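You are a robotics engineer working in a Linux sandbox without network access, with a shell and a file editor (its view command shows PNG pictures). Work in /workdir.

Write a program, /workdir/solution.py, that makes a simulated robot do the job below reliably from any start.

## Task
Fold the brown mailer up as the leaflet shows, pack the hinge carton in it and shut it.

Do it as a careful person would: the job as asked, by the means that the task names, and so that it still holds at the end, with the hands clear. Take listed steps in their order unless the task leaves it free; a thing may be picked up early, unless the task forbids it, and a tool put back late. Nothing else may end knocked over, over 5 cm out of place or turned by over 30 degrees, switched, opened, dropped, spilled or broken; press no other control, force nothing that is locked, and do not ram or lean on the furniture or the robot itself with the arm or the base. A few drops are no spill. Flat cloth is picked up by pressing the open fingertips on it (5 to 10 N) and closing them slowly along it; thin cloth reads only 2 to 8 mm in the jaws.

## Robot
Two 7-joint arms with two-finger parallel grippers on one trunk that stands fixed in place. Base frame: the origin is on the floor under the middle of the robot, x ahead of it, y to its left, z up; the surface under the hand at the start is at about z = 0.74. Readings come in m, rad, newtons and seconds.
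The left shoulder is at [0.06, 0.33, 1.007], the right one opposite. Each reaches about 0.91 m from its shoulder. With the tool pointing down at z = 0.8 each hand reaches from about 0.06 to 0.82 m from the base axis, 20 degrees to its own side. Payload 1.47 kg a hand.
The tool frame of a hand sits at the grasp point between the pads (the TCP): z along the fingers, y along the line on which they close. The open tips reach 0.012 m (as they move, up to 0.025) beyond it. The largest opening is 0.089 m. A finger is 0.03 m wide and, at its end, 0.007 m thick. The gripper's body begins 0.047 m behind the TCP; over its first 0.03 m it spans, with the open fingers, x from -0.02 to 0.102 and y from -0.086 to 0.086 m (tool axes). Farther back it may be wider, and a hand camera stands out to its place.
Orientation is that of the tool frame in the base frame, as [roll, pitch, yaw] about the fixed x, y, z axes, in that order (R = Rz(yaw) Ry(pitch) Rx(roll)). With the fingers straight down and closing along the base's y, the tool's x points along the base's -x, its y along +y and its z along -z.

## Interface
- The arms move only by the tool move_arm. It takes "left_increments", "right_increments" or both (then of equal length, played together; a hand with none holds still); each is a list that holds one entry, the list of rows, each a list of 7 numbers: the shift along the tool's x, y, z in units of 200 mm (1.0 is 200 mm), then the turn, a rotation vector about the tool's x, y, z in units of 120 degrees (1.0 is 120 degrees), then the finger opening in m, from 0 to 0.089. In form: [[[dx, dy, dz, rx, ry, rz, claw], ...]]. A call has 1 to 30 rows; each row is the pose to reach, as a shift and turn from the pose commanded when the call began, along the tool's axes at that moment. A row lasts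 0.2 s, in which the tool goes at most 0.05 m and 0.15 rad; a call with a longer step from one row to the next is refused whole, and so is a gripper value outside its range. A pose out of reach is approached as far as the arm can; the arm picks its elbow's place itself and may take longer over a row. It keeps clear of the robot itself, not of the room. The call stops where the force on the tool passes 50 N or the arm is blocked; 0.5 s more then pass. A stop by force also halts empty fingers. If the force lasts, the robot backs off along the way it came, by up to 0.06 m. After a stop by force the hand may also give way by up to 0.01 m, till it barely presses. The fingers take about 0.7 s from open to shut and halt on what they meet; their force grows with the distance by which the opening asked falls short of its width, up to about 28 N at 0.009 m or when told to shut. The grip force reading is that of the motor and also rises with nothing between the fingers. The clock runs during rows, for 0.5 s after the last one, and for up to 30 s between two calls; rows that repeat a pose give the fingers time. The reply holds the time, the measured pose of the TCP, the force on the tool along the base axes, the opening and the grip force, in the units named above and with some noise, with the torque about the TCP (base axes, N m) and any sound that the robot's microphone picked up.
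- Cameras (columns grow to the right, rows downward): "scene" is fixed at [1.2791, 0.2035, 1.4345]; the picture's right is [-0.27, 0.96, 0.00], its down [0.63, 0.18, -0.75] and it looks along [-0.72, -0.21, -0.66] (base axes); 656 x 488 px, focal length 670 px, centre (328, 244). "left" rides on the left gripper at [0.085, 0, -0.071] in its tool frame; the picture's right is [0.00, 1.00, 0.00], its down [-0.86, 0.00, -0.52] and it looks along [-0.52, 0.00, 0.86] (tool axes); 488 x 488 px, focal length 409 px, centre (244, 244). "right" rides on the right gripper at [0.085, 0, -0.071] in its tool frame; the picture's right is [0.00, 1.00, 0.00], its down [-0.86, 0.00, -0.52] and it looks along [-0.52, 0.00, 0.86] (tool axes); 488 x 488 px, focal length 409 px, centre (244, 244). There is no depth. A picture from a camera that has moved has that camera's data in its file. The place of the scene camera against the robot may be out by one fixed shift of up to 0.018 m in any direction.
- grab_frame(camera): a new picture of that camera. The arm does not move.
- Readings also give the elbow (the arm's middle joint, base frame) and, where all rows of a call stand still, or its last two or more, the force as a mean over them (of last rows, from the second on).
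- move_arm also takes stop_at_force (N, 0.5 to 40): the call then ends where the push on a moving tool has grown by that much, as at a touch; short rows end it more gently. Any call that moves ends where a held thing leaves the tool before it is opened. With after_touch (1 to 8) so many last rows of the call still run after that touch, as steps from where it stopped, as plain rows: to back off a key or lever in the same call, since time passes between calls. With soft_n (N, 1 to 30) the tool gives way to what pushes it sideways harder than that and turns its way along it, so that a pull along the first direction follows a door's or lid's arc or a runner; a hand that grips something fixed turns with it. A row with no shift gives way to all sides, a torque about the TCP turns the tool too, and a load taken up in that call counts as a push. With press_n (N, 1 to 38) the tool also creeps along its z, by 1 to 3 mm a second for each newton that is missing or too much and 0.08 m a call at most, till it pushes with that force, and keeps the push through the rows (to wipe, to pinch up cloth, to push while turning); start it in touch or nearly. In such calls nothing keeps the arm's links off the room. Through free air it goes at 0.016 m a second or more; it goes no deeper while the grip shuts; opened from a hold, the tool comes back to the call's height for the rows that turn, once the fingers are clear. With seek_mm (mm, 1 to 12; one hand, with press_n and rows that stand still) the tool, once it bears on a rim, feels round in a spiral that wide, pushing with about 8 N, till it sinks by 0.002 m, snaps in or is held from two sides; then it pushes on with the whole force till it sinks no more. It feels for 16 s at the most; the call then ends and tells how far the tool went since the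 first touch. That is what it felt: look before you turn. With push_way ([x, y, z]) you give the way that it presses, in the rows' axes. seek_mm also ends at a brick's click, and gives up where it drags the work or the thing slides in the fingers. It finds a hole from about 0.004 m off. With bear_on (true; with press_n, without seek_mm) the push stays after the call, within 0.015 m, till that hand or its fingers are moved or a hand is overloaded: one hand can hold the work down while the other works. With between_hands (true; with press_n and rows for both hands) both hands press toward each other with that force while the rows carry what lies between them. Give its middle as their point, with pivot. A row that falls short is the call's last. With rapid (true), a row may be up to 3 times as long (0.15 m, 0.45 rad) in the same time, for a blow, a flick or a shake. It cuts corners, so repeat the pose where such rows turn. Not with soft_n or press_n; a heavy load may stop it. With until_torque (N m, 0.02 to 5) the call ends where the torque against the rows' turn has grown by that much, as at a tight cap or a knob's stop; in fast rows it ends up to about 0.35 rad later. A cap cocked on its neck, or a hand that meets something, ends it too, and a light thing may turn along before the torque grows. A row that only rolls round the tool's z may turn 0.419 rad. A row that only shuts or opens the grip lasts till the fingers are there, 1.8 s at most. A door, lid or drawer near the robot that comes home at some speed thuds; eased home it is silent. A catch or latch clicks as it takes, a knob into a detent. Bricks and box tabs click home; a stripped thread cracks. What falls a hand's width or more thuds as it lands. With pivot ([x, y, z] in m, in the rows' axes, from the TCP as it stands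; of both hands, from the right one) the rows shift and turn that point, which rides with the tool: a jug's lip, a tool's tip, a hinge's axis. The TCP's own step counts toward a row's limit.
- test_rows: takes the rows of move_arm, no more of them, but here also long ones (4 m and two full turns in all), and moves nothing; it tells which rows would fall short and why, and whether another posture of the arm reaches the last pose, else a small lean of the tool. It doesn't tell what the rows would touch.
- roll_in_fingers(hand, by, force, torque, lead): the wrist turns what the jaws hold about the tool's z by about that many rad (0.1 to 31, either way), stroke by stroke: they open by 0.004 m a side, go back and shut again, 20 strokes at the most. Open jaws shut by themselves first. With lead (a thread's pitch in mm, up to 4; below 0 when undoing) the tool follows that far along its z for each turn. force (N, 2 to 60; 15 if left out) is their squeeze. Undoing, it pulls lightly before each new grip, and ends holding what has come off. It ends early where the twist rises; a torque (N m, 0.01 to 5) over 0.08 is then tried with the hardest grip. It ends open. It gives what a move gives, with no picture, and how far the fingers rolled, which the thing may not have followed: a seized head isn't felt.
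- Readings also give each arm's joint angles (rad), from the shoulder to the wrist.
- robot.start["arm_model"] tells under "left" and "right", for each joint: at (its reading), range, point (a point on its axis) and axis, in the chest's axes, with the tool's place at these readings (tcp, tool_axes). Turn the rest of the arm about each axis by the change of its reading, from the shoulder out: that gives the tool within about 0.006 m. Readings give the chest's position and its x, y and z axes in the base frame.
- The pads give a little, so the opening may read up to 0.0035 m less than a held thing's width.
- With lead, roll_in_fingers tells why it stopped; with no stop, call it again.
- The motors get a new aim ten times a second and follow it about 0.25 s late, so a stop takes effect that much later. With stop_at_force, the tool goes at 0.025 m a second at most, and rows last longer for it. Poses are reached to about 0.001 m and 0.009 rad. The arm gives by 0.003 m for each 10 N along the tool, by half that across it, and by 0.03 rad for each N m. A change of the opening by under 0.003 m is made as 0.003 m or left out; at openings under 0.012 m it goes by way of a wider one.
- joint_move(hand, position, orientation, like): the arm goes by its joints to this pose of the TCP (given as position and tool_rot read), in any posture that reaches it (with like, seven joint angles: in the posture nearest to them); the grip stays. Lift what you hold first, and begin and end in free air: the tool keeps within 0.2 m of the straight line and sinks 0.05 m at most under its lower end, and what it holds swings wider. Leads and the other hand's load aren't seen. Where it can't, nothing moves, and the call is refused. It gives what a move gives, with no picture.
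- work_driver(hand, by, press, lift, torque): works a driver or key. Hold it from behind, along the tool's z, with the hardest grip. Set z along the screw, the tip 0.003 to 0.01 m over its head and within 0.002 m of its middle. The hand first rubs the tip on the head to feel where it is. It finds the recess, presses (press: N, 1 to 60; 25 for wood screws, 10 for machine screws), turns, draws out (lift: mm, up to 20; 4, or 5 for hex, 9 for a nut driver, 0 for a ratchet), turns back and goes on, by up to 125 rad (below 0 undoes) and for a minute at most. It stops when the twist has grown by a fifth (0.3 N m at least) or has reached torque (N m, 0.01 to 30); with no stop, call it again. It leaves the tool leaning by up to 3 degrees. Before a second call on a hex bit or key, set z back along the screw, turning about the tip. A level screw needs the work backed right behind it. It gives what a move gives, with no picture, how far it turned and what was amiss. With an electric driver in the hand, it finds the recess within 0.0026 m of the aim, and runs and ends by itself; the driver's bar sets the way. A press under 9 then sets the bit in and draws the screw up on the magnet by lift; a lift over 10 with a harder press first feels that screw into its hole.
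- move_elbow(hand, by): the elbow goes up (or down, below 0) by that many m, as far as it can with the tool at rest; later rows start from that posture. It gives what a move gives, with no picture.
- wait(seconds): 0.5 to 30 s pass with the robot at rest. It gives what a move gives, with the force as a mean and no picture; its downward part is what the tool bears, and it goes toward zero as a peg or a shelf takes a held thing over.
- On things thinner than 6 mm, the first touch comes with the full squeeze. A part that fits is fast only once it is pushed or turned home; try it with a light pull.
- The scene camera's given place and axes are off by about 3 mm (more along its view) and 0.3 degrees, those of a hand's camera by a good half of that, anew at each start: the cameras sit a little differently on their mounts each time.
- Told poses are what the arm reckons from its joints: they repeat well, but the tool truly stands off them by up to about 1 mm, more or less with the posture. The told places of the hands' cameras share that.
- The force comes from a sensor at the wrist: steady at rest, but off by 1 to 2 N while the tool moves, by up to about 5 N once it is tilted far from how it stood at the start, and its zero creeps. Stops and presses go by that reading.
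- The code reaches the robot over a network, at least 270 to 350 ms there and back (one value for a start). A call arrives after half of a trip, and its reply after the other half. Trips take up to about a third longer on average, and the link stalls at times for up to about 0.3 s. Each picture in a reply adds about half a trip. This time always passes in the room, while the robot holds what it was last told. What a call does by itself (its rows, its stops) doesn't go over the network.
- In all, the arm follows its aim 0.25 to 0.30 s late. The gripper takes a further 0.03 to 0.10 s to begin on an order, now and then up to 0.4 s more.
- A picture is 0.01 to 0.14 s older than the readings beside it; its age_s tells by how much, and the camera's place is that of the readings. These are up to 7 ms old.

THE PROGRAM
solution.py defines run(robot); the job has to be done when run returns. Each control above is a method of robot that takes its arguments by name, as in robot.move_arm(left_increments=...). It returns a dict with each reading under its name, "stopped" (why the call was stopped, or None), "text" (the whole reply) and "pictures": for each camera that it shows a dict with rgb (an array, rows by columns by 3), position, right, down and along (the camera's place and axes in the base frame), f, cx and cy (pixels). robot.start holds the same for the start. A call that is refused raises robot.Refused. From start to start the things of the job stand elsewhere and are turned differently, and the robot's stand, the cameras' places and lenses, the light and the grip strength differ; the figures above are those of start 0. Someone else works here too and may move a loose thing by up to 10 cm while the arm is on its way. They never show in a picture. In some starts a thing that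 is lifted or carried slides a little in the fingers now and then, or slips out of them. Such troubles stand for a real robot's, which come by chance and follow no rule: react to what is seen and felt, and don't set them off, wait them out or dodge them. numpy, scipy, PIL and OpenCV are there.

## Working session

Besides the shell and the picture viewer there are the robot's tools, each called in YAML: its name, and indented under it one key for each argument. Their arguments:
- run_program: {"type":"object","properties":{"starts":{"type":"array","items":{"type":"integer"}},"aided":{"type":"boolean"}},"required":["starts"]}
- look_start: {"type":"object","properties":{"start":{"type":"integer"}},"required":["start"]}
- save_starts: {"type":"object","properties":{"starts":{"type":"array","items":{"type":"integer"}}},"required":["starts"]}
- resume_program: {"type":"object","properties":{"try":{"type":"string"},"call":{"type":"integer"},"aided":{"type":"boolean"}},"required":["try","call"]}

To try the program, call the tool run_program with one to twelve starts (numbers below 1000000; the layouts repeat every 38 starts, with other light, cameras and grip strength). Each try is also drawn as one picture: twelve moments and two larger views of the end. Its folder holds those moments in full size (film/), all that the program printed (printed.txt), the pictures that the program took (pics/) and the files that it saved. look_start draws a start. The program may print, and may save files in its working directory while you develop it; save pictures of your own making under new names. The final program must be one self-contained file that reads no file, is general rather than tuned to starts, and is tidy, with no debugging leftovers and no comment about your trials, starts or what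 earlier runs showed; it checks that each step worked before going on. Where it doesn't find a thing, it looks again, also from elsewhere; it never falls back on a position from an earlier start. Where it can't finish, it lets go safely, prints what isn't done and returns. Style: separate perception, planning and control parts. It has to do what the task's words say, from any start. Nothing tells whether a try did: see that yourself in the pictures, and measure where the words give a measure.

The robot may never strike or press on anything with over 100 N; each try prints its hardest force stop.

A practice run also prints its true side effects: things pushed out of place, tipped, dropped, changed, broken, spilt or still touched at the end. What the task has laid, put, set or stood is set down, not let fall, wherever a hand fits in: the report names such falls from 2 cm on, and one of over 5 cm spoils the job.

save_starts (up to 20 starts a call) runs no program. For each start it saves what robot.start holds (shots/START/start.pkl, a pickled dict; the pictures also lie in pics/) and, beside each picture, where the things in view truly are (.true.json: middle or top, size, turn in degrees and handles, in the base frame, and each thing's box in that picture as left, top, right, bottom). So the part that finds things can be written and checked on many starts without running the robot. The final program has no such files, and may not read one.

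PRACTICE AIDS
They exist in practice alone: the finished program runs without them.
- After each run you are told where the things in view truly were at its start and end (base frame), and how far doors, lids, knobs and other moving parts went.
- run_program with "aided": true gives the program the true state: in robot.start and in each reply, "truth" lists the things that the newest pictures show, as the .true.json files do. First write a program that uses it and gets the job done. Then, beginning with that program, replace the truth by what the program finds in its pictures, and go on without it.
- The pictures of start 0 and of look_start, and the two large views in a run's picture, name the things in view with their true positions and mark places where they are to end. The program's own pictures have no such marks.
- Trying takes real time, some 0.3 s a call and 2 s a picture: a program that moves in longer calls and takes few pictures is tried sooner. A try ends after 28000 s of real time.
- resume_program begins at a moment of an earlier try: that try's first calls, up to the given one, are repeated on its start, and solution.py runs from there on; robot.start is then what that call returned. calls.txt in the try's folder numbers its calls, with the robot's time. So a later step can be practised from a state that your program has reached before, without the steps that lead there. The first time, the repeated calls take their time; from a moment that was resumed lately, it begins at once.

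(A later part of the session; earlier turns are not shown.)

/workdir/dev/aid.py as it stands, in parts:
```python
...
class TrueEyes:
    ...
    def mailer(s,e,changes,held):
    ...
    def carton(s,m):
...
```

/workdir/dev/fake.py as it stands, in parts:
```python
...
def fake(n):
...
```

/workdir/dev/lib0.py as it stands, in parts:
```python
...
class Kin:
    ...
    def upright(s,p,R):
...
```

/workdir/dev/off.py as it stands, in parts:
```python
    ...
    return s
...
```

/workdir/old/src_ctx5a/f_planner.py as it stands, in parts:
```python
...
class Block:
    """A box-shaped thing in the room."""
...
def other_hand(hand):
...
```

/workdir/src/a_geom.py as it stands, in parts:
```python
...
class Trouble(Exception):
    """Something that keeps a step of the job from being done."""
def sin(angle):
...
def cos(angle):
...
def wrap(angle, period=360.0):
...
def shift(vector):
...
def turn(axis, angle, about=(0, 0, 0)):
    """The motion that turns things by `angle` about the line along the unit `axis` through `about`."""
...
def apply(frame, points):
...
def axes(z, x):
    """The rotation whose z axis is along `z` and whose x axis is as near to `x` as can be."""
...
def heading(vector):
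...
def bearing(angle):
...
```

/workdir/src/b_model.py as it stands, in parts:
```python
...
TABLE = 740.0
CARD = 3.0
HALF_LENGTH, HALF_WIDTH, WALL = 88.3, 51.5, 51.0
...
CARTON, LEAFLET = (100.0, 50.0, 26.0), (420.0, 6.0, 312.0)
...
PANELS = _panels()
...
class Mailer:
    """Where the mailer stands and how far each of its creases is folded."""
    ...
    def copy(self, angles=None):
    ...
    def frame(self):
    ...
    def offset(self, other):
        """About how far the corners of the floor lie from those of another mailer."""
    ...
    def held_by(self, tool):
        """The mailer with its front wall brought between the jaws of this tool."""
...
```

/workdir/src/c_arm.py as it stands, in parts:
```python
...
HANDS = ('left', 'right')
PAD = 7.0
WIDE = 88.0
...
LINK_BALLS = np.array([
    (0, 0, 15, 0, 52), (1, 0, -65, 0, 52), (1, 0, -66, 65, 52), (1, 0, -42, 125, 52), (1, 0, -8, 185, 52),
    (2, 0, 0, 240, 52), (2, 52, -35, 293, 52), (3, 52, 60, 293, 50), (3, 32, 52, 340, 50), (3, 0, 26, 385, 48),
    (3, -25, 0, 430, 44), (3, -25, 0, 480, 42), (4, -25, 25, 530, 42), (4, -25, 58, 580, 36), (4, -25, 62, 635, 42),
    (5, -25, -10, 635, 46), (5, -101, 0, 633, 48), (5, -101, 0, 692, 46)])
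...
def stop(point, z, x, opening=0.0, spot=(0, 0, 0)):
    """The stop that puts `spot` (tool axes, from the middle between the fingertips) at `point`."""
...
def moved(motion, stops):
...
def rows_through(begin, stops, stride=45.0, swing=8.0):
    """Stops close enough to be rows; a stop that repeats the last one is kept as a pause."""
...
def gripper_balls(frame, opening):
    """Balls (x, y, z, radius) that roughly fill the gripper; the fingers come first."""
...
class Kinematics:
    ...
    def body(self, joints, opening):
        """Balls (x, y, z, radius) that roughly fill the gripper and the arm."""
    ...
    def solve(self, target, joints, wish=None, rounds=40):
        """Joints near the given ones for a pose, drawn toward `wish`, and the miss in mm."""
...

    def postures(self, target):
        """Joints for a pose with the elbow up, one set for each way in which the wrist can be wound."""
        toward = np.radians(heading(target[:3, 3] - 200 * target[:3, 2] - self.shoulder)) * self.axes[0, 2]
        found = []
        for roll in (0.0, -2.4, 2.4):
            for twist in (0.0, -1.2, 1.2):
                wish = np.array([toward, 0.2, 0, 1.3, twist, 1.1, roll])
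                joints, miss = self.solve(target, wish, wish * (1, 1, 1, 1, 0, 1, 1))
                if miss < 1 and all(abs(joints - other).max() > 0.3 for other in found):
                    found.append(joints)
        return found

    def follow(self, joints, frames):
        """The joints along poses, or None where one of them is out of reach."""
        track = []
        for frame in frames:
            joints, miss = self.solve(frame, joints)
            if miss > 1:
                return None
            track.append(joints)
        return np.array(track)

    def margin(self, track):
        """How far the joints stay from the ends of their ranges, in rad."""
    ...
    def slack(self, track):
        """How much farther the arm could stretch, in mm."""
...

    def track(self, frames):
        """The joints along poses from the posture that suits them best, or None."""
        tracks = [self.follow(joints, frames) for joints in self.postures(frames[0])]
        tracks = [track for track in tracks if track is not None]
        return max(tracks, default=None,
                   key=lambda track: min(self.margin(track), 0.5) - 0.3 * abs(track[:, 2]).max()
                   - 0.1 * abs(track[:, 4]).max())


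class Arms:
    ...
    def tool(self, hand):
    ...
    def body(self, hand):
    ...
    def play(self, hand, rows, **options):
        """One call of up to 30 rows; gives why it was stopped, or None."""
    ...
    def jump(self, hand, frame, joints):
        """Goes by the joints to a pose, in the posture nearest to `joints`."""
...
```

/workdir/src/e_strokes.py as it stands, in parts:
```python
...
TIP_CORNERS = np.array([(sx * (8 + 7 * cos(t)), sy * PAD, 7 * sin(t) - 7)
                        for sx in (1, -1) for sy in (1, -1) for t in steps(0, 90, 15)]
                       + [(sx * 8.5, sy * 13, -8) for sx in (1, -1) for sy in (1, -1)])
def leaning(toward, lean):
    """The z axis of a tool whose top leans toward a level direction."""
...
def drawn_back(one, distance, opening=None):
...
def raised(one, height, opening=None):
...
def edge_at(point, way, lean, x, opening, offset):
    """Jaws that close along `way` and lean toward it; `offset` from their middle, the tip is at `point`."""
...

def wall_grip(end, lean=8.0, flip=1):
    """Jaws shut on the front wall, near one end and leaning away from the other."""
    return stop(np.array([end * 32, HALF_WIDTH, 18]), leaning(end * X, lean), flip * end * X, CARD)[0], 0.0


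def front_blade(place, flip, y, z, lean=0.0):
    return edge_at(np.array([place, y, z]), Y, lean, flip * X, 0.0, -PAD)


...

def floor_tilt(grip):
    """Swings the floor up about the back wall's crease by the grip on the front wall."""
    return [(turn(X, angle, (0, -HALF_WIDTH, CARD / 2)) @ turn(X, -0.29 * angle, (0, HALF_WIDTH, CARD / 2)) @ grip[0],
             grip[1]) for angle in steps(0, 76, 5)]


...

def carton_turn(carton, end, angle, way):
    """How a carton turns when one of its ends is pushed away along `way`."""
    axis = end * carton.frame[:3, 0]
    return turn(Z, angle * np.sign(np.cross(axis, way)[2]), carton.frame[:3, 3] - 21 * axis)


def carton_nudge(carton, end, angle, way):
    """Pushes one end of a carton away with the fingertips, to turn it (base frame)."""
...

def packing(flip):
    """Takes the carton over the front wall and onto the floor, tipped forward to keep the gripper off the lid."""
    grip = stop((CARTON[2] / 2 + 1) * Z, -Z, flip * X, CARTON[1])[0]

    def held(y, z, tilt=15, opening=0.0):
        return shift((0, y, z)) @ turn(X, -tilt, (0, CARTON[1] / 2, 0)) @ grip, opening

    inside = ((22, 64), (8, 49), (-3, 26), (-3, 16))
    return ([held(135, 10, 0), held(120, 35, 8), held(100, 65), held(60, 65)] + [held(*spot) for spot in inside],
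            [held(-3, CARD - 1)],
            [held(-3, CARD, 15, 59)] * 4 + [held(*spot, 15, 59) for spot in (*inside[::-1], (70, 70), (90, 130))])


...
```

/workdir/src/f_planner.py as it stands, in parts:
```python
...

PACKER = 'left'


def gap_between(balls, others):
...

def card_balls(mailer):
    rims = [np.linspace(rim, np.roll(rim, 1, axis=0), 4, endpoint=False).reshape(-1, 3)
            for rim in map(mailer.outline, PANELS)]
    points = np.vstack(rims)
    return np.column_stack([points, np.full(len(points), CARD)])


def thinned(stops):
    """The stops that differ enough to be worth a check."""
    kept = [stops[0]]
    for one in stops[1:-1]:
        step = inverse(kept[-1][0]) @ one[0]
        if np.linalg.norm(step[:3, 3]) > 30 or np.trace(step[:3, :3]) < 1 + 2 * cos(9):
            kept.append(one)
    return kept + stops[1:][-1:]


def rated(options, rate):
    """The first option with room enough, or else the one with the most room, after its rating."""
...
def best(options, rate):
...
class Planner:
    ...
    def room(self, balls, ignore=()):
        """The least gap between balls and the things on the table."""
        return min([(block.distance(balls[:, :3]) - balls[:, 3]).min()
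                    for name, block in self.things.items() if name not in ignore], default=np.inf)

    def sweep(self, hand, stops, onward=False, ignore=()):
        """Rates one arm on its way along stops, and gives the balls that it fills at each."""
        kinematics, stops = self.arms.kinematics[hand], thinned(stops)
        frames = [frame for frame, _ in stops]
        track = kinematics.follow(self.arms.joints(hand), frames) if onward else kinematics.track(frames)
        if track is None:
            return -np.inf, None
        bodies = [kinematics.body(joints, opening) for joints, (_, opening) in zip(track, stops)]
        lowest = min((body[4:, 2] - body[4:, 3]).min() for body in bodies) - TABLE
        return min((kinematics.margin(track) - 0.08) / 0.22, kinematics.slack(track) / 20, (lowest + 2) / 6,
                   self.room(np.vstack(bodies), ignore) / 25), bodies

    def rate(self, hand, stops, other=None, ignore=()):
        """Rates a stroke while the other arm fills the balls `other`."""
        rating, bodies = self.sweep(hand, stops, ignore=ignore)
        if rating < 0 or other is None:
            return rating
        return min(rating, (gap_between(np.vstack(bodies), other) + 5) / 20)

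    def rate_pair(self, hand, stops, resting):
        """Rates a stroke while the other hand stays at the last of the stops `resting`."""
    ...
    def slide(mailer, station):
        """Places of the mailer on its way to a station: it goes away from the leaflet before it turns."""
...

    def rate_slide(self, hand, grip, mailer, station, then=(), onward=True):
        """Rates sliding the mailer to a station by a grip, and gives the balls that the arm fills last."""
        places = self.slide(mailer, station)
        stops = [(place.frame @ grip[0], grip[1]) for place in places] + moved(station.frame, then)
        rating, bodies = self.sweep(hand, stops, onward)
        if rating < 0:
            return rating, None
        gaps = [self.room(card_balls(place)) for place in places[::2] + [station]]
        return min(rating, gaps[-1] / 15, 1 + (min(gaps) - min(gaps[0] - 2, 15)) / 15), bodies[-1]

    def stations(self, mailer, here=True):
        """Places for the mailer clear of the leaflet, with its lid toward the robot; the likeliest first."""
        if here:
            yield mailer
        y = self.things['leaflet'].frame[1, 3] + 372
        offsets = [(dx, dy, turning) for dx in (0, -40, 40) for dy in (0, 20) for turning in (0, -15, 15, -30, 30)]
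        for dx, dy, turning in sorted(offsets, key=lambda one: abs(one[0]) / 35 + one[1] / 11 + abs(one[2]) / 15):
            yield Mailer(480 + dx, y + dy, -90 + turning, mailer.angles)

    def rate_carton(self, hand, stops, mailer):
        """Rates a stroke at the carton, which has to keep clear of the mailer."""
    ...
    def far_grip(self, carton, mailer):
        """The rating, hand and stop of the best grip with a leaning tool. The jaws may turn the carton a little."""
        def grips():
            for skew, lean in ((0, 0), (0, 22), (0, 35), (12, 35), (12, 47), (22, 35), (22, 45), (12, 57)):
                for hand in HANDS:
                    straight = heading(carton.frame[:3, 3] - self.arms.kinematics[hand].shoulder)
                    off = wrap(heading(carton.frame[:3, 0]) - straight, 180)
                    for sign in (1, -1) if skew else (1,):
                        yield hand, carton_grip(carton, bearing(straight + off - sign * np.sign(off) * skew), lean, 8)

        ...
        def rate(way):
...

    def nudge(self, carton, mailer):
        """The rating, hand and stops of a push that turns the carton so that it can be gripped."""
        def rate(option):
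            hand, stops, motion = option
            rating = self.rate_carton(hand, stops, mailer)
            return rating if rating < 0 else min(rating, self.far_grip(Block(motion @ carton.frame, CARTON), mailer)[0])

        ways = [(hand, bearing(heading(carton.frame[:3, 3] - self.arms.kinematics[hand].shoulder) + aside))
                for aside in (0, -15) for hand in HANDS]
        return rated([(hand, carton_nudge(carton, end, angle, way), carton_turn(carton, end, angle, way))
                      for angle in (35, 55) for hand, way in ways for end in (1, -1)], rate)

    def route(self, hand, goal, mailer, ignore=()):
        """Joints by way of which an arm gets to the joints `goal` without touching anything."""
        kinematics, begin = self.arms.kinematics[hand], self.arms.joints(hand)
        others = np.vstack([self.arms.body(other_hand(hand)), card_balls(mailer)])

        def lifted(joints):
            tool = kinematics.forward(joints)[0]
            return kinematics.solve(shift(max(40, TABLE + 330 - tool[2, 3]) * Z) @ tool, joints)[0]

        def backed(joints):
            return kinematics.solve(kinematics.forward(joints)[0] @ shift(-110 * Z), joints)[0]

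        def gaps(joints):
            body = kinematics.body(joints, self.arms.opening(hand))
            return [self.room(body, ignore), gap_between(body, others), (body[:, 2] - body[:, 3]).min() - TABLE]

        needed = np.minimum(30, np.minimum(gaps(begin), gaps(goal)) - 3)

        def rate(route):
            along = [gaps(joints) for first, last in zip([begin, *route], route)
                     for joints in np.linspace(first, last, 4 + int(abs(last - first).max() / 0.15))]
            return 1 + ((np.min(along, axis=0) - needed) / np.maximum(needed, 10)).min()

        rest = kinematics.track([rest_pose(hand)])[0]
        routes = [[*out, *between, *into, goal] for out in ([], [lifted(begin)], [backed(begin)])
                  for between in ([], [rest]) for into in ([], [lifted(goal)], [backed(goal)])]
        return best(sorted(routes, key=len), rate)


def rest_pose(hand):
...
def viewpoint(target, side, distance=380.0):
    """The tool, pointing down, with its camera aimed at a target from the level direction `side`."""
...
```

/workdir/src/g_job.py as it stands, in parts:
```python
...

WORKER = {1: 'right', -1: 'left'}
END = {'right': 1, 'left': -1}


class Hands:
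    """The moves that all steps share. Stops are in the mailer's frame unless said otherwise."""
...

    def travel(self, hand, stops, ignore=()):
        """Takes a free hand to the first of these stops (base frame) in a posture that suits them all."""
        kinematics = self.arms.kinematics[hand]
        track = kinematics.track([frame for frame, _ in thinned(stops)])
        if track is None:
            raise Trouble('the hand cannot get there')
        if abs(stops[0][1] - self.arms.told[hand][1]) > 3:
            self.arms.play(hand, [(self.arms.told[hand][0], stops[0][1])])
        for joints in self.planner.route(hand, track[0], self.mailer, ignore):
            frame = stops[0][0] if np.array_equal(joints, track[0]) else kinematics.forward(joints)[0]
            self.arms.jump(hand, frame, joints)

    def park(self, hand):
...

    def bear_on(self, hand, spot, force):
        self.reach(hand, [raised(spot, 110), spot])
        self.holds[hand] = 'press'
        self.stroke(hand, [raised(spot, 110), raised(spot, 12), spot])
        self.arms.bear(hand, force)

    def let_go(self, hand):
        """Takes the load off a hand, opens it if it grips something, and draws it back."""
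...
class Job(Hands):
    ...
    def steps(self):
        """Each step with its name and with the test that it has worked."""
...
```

View /workdir/pics/m.png

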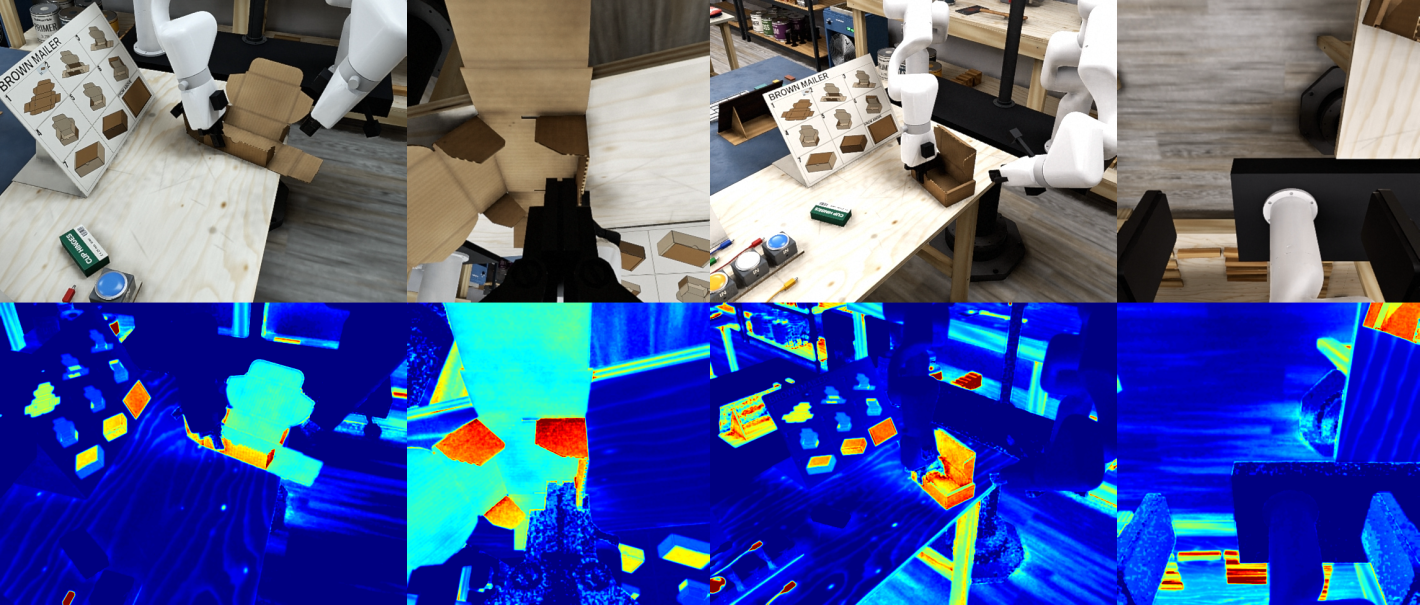

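```bash
cd /workdir && export OMP_NUM_THREADS=1
python - <<'E'
p='src/c_arm.py'; s=open(p).read()
old=s[s.index("    def postures("):s.index("    def follow(")]
new='''    def postures(self, target, swivel=0.0):
        """Joints for a pose with the elbow up or swung aside, one set for each way in which the wrist can be wound."""
        toward = np.radians(heading(target[:3, 3] - 200 * target[:3, 2] - self.shoulder)) * self.axes[0, 2]
        found = []
        for roll in (0.0, -2.4, 2.4):
            for twist in (0.0, -1.2, 1.2):
                wish = np.array([toward, 0.2, swivel, 1.3, twist, 1.1, roll])
                joints, miss = self.solve(target, wish, wish * (1, 1, 1, 1, 0, 1, 1))
                if miss < 1 and all(abs(joints - other).max() > 0.3 for other in found):
                    found.append(joints)
                if miss < 1:
                    break
        return found

'''
s=s.replace(old,new)
s=s.replace("def track(self, frames):","def track(self, frames, swivel=0.0):").replace("self.postures(frames[0])]","self.postures(frames[0], swivel)]")
s=s.replace("- 0.3 * abs(track[:, 2]).max()","- 0.3 * abs(track[:, 2] - swivel).max()")
open(p,'w').write(s)
p='src/f_planner.py'; s=open(p).read()
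old=s[s.index("    def sweep("):s.index("    def rate(self")]
new='''    def sweep(self, hand, stops, onward=False, ignore=()):
        """Rates one arm on its way along stops, and gives the balls that it fills at each and its first joints."""
        kinematics, stops = self.arms.kinematics[hand], thinned(stops)
        frames, found = [frame for frame, _ in stops], (-np.inf, None, None)
        for swivel in (0.0, -0.5, 0.5, -1.0, 1.0):
            track = kinematics.follow(self.arms.joints(hand), frames) if onward else kinematics.track(frames, swivel)
            if track is None:
                break
            bodies = np.array([kinematics.body(joints, opening) for joints, (_, opening) in zip(track, stops)])
            lowest = (bodies[:, 4:, 2] - bodies[:, 4:, 3]).min() - TABLE
            fixed = min(kinematics.slack(track) / 20, (lowest + 2) / 6, self.room(bodies[:, :GRIPPER], ignore) / 20)
            links = self.room(bodies[:, GRIPPER:], ignore) / 25
            rating = min(fixed, links, (kinematics.margin(track) - 0.08) / 0.22)
            if rating > found[0]:
                found = rating, bodies, track[0]
            if onward or rating >= min(1, fixed) or (swivel == 0 and links >= 1):
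                break
        return found

'''
s=s.replace(old,new)
s=s.replace('''        """The least gap between balls and the things on the table."""
''','''        """The least gap between balls and the things on the table."""
        balls = balls.reshape(-1, 4)
''')
s=s.replace("rating, bodies = self.sweep(","rating, bodies, _ = self.sweep(")
s=s.replace("PACKER = 'left'\n","PACKER = 'left'\nGRIPPER = len(gripper_balls(np.eye(4), 0))\n")
open(p,'w').write(s)
E
cat > dev/t5.py <<'E'
exec(open('/workdir/dev/off.py').read())
A={'front':90,'back':90,'tuck':55}
for e in (1,-1): A|={('outer',e):90,('top',e):90,('inner',e):90,('front ear',e):90,('back ear',e):90,('wing',e):94}
for n in map(int,sys.argv[1:]):
    j,r=fake(n); b=j.mailer; j.mailer=Mailer(480,j.planner.things['leaflet'].frame[1,3]+372,-100,A)
    for h in HANDS: j.park(h)
    c=j.planner.things['carton']; t=time.time(); rt,o=j.planner.far_grip(c,j.mailer)
    s='%d blank(%.0f %.0f %.0f) leaf(%.0f %.0f) carton(%.0f %.0f %.0f) '%(n,b.x,b.y,b.yaw,*j.planner.things['leaflet'].frame[:2,3],*c.frame[:2,3],wrap(heading(c.frame[:3,0]),180))
    for h in HANDS:
        v=c.frame[:3,3]-j.arms.kinematics[h].shoulder; s+='%s d%.0f off%.0f '%(h[0],np.linalg.norm(v),wrap(heading(c.frame[:3,0])-heading(v),180))
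    s+='| %.1f'%rt
    if o: g=o[1]; s+=' %s lean %.0f skew %.0f'%(o[0],np.degrees(np.arccos(-g[0][2,2])),wrap(heading(g[0][:3,0])-heading(c.frame[:3,0]),180))
    print(s,'cpu %.0f'%(time.time()-t),flush=True)
E
(python dev/t5.py $(seq 0 18) > /tmp/a.txt 2>&1 & python dev/t5.py $(seq 19 37) > /tmp/b.txt 2>&1; wait); cat /tmp/a.txt /tmp/b.txt
```

```text
0 blank(587 49 -4) leaf(550 -291) carton(891 -143 58) l d989 off88 r d889 off45 | -0.2 right lean 45 skew -22 cpu 2
1 blank(656 236 -24) leaf(650 -141) carton(809 33 6) l d845 off28 r d871 off-20 | 1.6 left lean 35 skew 0 cpu 0
2 blank(612 33 -6) leaf(600 -341) carton(872 -114 -47) l d960 off-18 r d878 off-62 | 0.0 right lean 45 skew 22 cpu 2
3 blank(590 -43 -10) leaf(542 -383) carton(761 -188 -26) l d908 off10 r d759 off-37 | 3.6 right lean 22 skew 0 cpu 0
4 blank(533 128 -2) leaf(625 -220) carton(812 80 30) l d832 off48 r d894 off1 | 1.8 left lean 35 skew -12 cpu 0
5 blank(514 163 -28) leaf(564 -184) carton(802 -12 52) l d855 off77 r d846 off29 | 1.2 right lean 35 skew -22 cpu 2
6 blank(549 71 28) leaf(562 -284) carton(811 -112 -34) l d908 off-4 r d822 off-50 | 1.2 right lean 35 skew 0 cpu 0
7 blank(588 42 -18) leaf(550 -291) carton(813 -7 81) l d863 off-75 r d858 off58 | 1.1 right lean 45 skew -22 cpu 2
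8 blank(583 188 5) leaf(600 -191) carton(824 -10 -76) l d874 off-52 r d866 off81 | 0.9 left lean 45 skew 22 cpu 2
9 blank(571 79 32) leaf(571 -285) carton(822 -91 67) l d907 off-84 r d838 off50 | 1.2 right lean 35 skew -12 cpu 1
10 blank(590 70 -34) leaf(550 -291) carton(792 -78 -49) l d876 off-20 r d815 off-68 | 1.0 left lean 35 skew 12 cpu 0
11 blank(536 232 28) leaf(550 -141) carton(860 157 -18) l d857 off-6 r d971 off-49 | 2.1 left lean 35 skew 0 cpu 0
12 blank(622 167 -7) leaf(650 -141) carton(807 -29 -89) l d867 off-63 r d845 off69 | 0.3 left lean 45 skew 22 cpu 2
13 blank(517 46 -20) leaf(550 -291) carton(854 -36 14) l d910 off39 r d884 off-6 | 1.3 right lean 47 skew 12 cpu 1
14 blank(636 238 -16) leaf(650 -141) carton(797 51 -20) l d828 off1 r d868 off-47 | 1.7 left lean 22 skew 0 cpu 0
15 blank(444 98 -31) leaf(550 -241) carton(793 -10 -68) l d847 off-43 r d839 off88 | 1.5 left lean 35 skew 12 cpu 0
16 blank(543 54 4) leaf(550 -291) carton(849 -90 49) l d929 off77 r d863 off32 | 1.1 right lean 35 skew -12 cpu 1
17 blank(563 32 32) leaf(550 -291) carton(827 -32 56) l d885 off81 r d861 off35 | 1.3 right lean 35 skew -12 cpu 1
18 blank(503 88 -24) leaf(550 -241) carton(822 25 4) l d859 off26 r d878 off-21 | 1.3 left lean 35 skew 0 cpu 0
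19 blank(518 156 0) leaf(550 -191) carton(778 -20 -34) l d838 off-8 r d822 off-57 | 1.1 left lean 22 skew 0 cpu 0
20 blank(567 58 5) leaf(550 -291) carton(804 -68 -10) l d881 off18 r d829 off-29 | 1.0 right lean 22 skew 0 cpu 0
21 blank(525 146 -4) leaf(550 -191) carton(766 42 -12) l d804 off10 r d838 off-40 | 2.9 left lean 22 skew 0 cpu 0
22 blank(590 59 -32) leaf(540 -290) carton(815 -93 -14) l d902 off15 r d831 off-31 | 2.3 right lean 35 skew 0 cpu 0
23 blank(557 88 4) leaf(550 -291) carton(817 -37 -10) l d879 off16 r d851 off-31 | 1.4 right lean 35 skew 0 cpu 0
24 blank(566 59 1) leaf(550 -291) carton(816 -1 -17) l d863 off7 r d863 off-41 | 1.7 left lean 35 skew -0 cpu 0
25 blank(651 168 -33) leaf(604 -188) carton(872 34 -76) l d901 off-56 r d925 off80 | -inf cpu 2
26 blank(566 87 -12) leaf(554 -289) carton(818 -34 -20) l d878 off6 r d852 off-41 | 1.3 right lean 35 skew 12 cpu 0
27 blank(544 103 -9) leaf(592 -239) carton(832 -27 -33) l d888 off-8 r d867 off-54 | 1.5 left lean 47 skew 12 cpu 1
28 blank(496 2 -7) leaf(550 -341) carton(774 -115 -86) l d879 off-54 r d788 off77 | 1.1 right lean 35 skew -12 cpu 1
29 blank(611 126 1) leaf(550 -241) carton(831 -100 -22) l d919 off7 r d844 off-39 | 1.2 right lean 35 skew 0 cpu 0
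30 blank(613 53 -17) leaf(550 -291) carton(753 -97 38) l d853 off70 r d774 off19 | 2.4 right lean 22 skew 0 cpu 0
31 blank(615 117 -9) leaf(615 -234) carton(896 -133 83) l d989 off-68 r d896 off70 | -inf cpu 2
32 blank(635 216 -8) leaf(650 -141) carton(865 28 35) l d896 off56 r d917 off11 | -1.6 right lean 57 skew -12 cpu 2
33 blank(516 -19 -54) leaf(550 -341) carton(716 -169 -5) l d862 off32 r d722 off-19 | 2.0 right lean 0 skew 0 cpu 0
34 blank(614 223 4) leaf(650 -141) carton(850 30 -36) l d882 off-15 r d904 off-61 | 1.7 left lean 47 skew 12 cpu 1
35 blank(592 82 7) leaf(550 -291) carton(858 -39 17) l d915 off42 r d887 off-3 | 1.2 right lean 47 skew 12 cpu 1
36 blank(581 5 -5) leaf(564 -334) carton(746 -151 -82) l d876 off-47 r d753 off83 | 1.1 left lean 45 skew 22 cpu 1
37 blank(580 -28 -31) leaf(540 -386) carton(835 -124 -35) l d933 off-5 r d841 off-50 | 1.3 right lean 35 skew 12 cpu 1
```

```bash
cd /workdir && export OMP_NUM_THREADS=1 && python - <<'E'
def sub(p,old,new,cnt=1):
    s=open(p).read(); assert old in s,(p,old); open(p,'w').write(s.replace(old,new))
def between(p,a,b,new):
    s=open(p).read(); i=s.index(a); j=s.index(b,i) if b else len(s); open(p,'w').write(s[:i]+new+s[j:])
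p='src/e_strokes.py'
between(p,"def front_blade(","def floor_tilt(",'''def wall_entry(mailer, grip, opening):
    """Open jaws come down over the front wall, which may lean outward."""
    aside = shift(30 * cos(mailer.angles['front']) * Y)
    return [(aside @ drawn_back(grip, distance)[0], opening) for distance in (120, 48, 0)]


def front_blade(place, flip, y, z, lean=0.0):
    return edge_at(np.array([place, y, z]), Y, lean, flip * X, 0.0, -PAD)


def front_pry(place, flip, root, give, low):
    """Lifts the edge of the front wall by friction, far enough that it stays off the table afterwards."""
    radius = WALL - give
    return ([front_blade(place, flip, root + radius * cos(angle), radius * sin(angle) + low - 0.5 * min(angle, 1))
             for angle in (*steps(0, 24, 2.5), *steps(29, 70, 5))]
            + [front_blade(place, flip, root + WALL * cos(angle) + gap, WALL * sin(angle))
               for angle, gap in ((60, 3), (45, 8), (30, 16))])


def front_stroke(place, flip, sway, root=HALF_WIDTH):
    """Slips under the raised edge of the front wall and pushes the wall well past upright."""
    def blade(out, up, lean):
        frame, opening = front_blade(place, flip, root + out, up, lean)
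        return turn(Y, sway, (place, 0, up)) @ frame, opening

    def under(angle):
        return blade(44 * cos(angle), CARD / 2 + 44 * sin(angle), np.interp(angle, [15, 45], [30, 45]))

    entry = [blade(out, up, 30) for out, up in ((64, 26), (60, 9), (54, 8.5), (51, 8.5), (48, 8.5), (45.5, 8.5))]
    angles = (*steps(10, 50, 5), *steps(57, 146, 7), 146, 146, *steps(132, 62, 14))
    return entry + [under(angle) for angle in angles] + [raised(under(62), 90)]


''')
between(p,"def carton_turn(","def packing(",'''def carton_nudge(carton, way, angle):
    """Turns a carton toward the level `way` by a push next to its nearest corner. Gives the stops and the motion."""
    along, across = (-axis * np.sign(axis @ way) for axis in carton.frame[:3, :2].T)
    centre, sense = carton.frame[:3, 3], np.sign(np.cross(along, across)[2])
    rotation = axes(leaning(-way, 48), way)
    tip = TIP_CORNERS @ rotation.T
    motions = [turn(Z, sense * part, centre - 8 * along - 33 * across) for part in steps(0, angle, 4)]
    push = []
    for motion in motions:
        point = apply(motion, centre + CARTON[0] / 2 * along + 14 * across) - tip[np.argmin(tip @ motion[:3, :3] @ along)]
        push.append(stop(np.array([*point[:2], TABLE + 5 - tip[:, 2].min()]), rotation[:, 2], way))
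    entry, = moved(shift(14 * along), push[:1])
    leave = drawn_back(push[-1], 25)
    return [raised(entry, 70), entry] + push + [leave, raised(leave, 55)], motions[-1]


''')
sub(p,"def wall_grip(",'''def watch_post(end, out, back, up):
    """Open jaws high over one end, from where the hand's camera sees the whole mailer."""
    lean = np.degrees(np.arctan2(out + 40, up + 90)) - 22
    return stop(np.array([end * out, -back, up]), leaning(end * X, lean), end * X, WIDE)


def wall_grip(''')

p='src/f_planner.py'
between(p,"    def rate_slide(","    def stations(",'''    def rate_slide(self, hand, grip, mailer, station, before=(), then=()):
        """Rates sliding the mailer to a station by a grip, and gives the balls that the arm fills last."""
        places = self.slide(mailer, station)
        stops = [(place.frame @ grip[0], grip[1]) for place in places]
        rating, bodies, _ = self.sweep(hand, moved(mailer.frame, before) + stops + moved(station.frame, then), not before)
        if rating < 0:
            return rating, None
        gaps = [self.room(card_balls(place)) for place in places[::2] + [station]]
        return min(rating, gaps[-1] / 15, 1 + (min(gaps) - min(gaps[0] - 2, 15)) / 15), bodies[-1]

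    def wall_hold(self, hand, mailer, opening):
        """The best grip on the front wall: clear of the other arm, and with the camera clear of the side."""
        end = END[hand]
        side = card_balls(mailer, [(name, end) for name in ('outer', 'top', 'inner')])

        def rate(grip):
            stops = moved(mailer.frame, wall_entry(mailer, grip, opening))
            return min(self.rate(hand, stops, self.arms.body(other_hand(hand))),
                       gap_between(gripper_balls(*stops[-1])[6:], side) / 10)

        return best([wall_grip(end, lean, flip) for flip, lean in ((1, 8), (1, 12), (1, 16), (-1, 25), (1, 25))], rate)

    def post(self, hand, mailer):
        """Where a hand watches its end of the mailer from (base frame)."""
        posts = [moved(mailer.frame, [watch_post(END[hand], *place)])
                 for place in ((180, 60, 270), (200, 20, 300), (150, 0, 320), (220, -60, 300), (100, 0, 340))]
        return best(posts, lambda stops: self.rate(hand, stops, self.arms.body(other_hand(hand))))

''')
between(p,"def card_balls(","def thinned(",'''def card_balls(mailer, names=PANELS):
    rims = [np.linspace(rim, np.roll(rim, 1, axis=0), 4, endpoint=False).reshape(-1, 3)
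            for rim in map(mailer.outline, names)]
    points = np.vstack(rims)
    return np.column_stack([points, np.full(len(points), CARD)])


''')
sub(p,"PACKER = 'left'\n","WORKER = {1: 'right', -1: 'left'}\nEND = {'right': 1, 'left': -1}\nPACKER = 'left'\n")
sub(p,'''            for skew, lean in ((0, 0), (0, 22), (0, 35), (12, 35), (12, 47), (22, 35), (22, 45), (12, 57)):
''','''            for skew, lean, back in ((0, 0, 8), (0, 22, 8), (0, 35, 8), (12, 35, 15), (12, 47, 15), (12, 47, 28),
                                     (22, 35, 22), (22, 47, 22), (12, 56, 28)):
''')
sub(p,"* skew), lean, 8)","* skew), lean, back)")
between(p,"    def nudge(","    def route(",'''    def nudge(self, carton, mailer):
        """The rating, hand and stops of a push that turns the carton so that it can be gripped."""
        def pushes():
            for hand in sorted(HANDS, key=lambda hand: np.linalg.norm(carton.frame[:3, 3] - self.arms.kinematics[hand].shoulder)):
                way = bearing(heading(carton.frame[:3, 3] - self.arms.kinematics[hand].shoulder))
                off = abs(wrap(heading(carton.frame[:3, 0]) - heading(way), 180))
                if off > 25:
                    yield hand, *carton_nudge(carton, way, min(45, off - 15))

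        def rate(push):
            hand, stops, motion = push
            rating = self.rate_carton(hand, stops, mailer)
            return min(rating, max(0.1, self.far_grip(Block(motion @ carton.frame, CARTON), mailer)[0]))

        return rated(pushes(), rate)

''')
p='src/g_job.py'
sub(p,"""WORKER = {1: 'right', -1: 'left'}
END = {'right': 1, 'left': -1}


""","")
between(p,"    def travel(","    def bear_on(",'''    def creep(self, hand, stops, force=7):
        """Goes slowly along stops (base frame), and tells whether the fingers have run into something."""
        return bool(self.arms.play(hand, rows_through(self.arms.told[hand], stops, 5), stop_at_force=force))

    def travel(self, hand, stops, ignore=()):
        """Takes a free hand to the first of these stops (base frame) in a posture that suits them all."""
        goal = self.planner.sweep(hand, stops, ignore=ignore)[2]
        if goal is None:
            raise Trouble('the hand cannot get there')
        if abs(stops[0][1] - self.arms.told[hand][1]) > 3:
            self.arms.play(hand, [(self.arms.told[hand][0], stops[0][1])])
        if abs(self.arms.told[hand][0] - stops[0][0]).max() > 0.01 or abs(self.arms.joints(hand) - goal).max() > 0.1:
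            for joints in self.planner.route(hand, goal, self.mailer, ignore):
                self.arms.jump(hand, joints)
            self.arms.told[hand] = stops[0]

    def park(self, hand):
        if np.linalg.norm(self.arms.tool(hand)[:3, 3] - rest_pose(hand)[:3, 3]) > 20:
            self.travel(hand, [(rest_pose(hand), self.arms.told[hand][1])])

    def view(self, hand, target, sides):
        """Aims the camera of a free hand at a point, from the first of these bearings that it can."""
        other = self.arms.body(other_hand(hand))
        self.travel(hand, [best([viewpoint(target, bearing(side), distance) for distance in (400, 470) for side in sides],
                                lambda one: self.planner.rate(hand, [one], other))])

    def watch(self, hand):
        self.travel(hand, self.planner.post(hand, self.mailer))

    def look(self, changes=None):
        """Finds the mailer anew. `changes` are the angles that the last stroke should have left."""
        if self.holder and self.arms.opening(self.holder) < 0.3:
            self.let_go(self.holder)
        expected = self.mailer.copy(changes)
        if self.holder:
            expected = expected.held_by(self.arms.tool(self.holder))
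        free = [hand for hand in HANDS if hand not in self.holds]
        before, self.mailer = self.mailer, expected
        for hands in [free] if changes else [[], free]:
            for hand in hands:
                self.watch(hand)
            found = self.eyes.mailer(expected, before, bool(self.holder))
            if found:
                self.mailer = found
                return
        for hand in free:
            self.view(hand, expected.frame[:3, 3], [-END[hand] * side for side in (45, 90, 20)])
            found = self.eyes.mailer(expected, before, bool(self.holder))
            if found:
                self.mailer = found
                return
        self.mailer = before
        raise Trouble('the mailer is not to be seen')

    def check_place(self):
        """A mailer that no hand holds may have been moved."""
        if not self.holds:
            planned = self.mailer
            self.look()
            if planned.offset(self.mailer) > 25:
                raise Trouble('the mailer has been moved')

    def reach(self, **strokes):
        """Takes hands to the beginnings of their strokes."""
        def go():
            for hand, stops in placed.items():
                self.travel(hand, stops)

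        placed = {hand: self.placed(stops) for hand, stops in strokes.items()}
        go()
        if not self.holds:
            self.check_place()
            go()

''')
E
grep -n "self.reach(" src/g_job.py
```

```text
107:        self.reach(hand, [raised(spot, 110), spot])
133:        self.reach(hand, entry, then)
282:        self.reach('left', stroke)
290:        self.reach(hand, there + back)
300:        self.reach(hand, whole)
315:        self.reach(hand, stroke)
331:            self.reach(hand, entry)
356:        self.reach(hand, scoop + roll)
379:        self.reach(hand, entry + there + back)
391:        self.reach(hand, there + back)
512:        self.reach(hand, swing + press)
```

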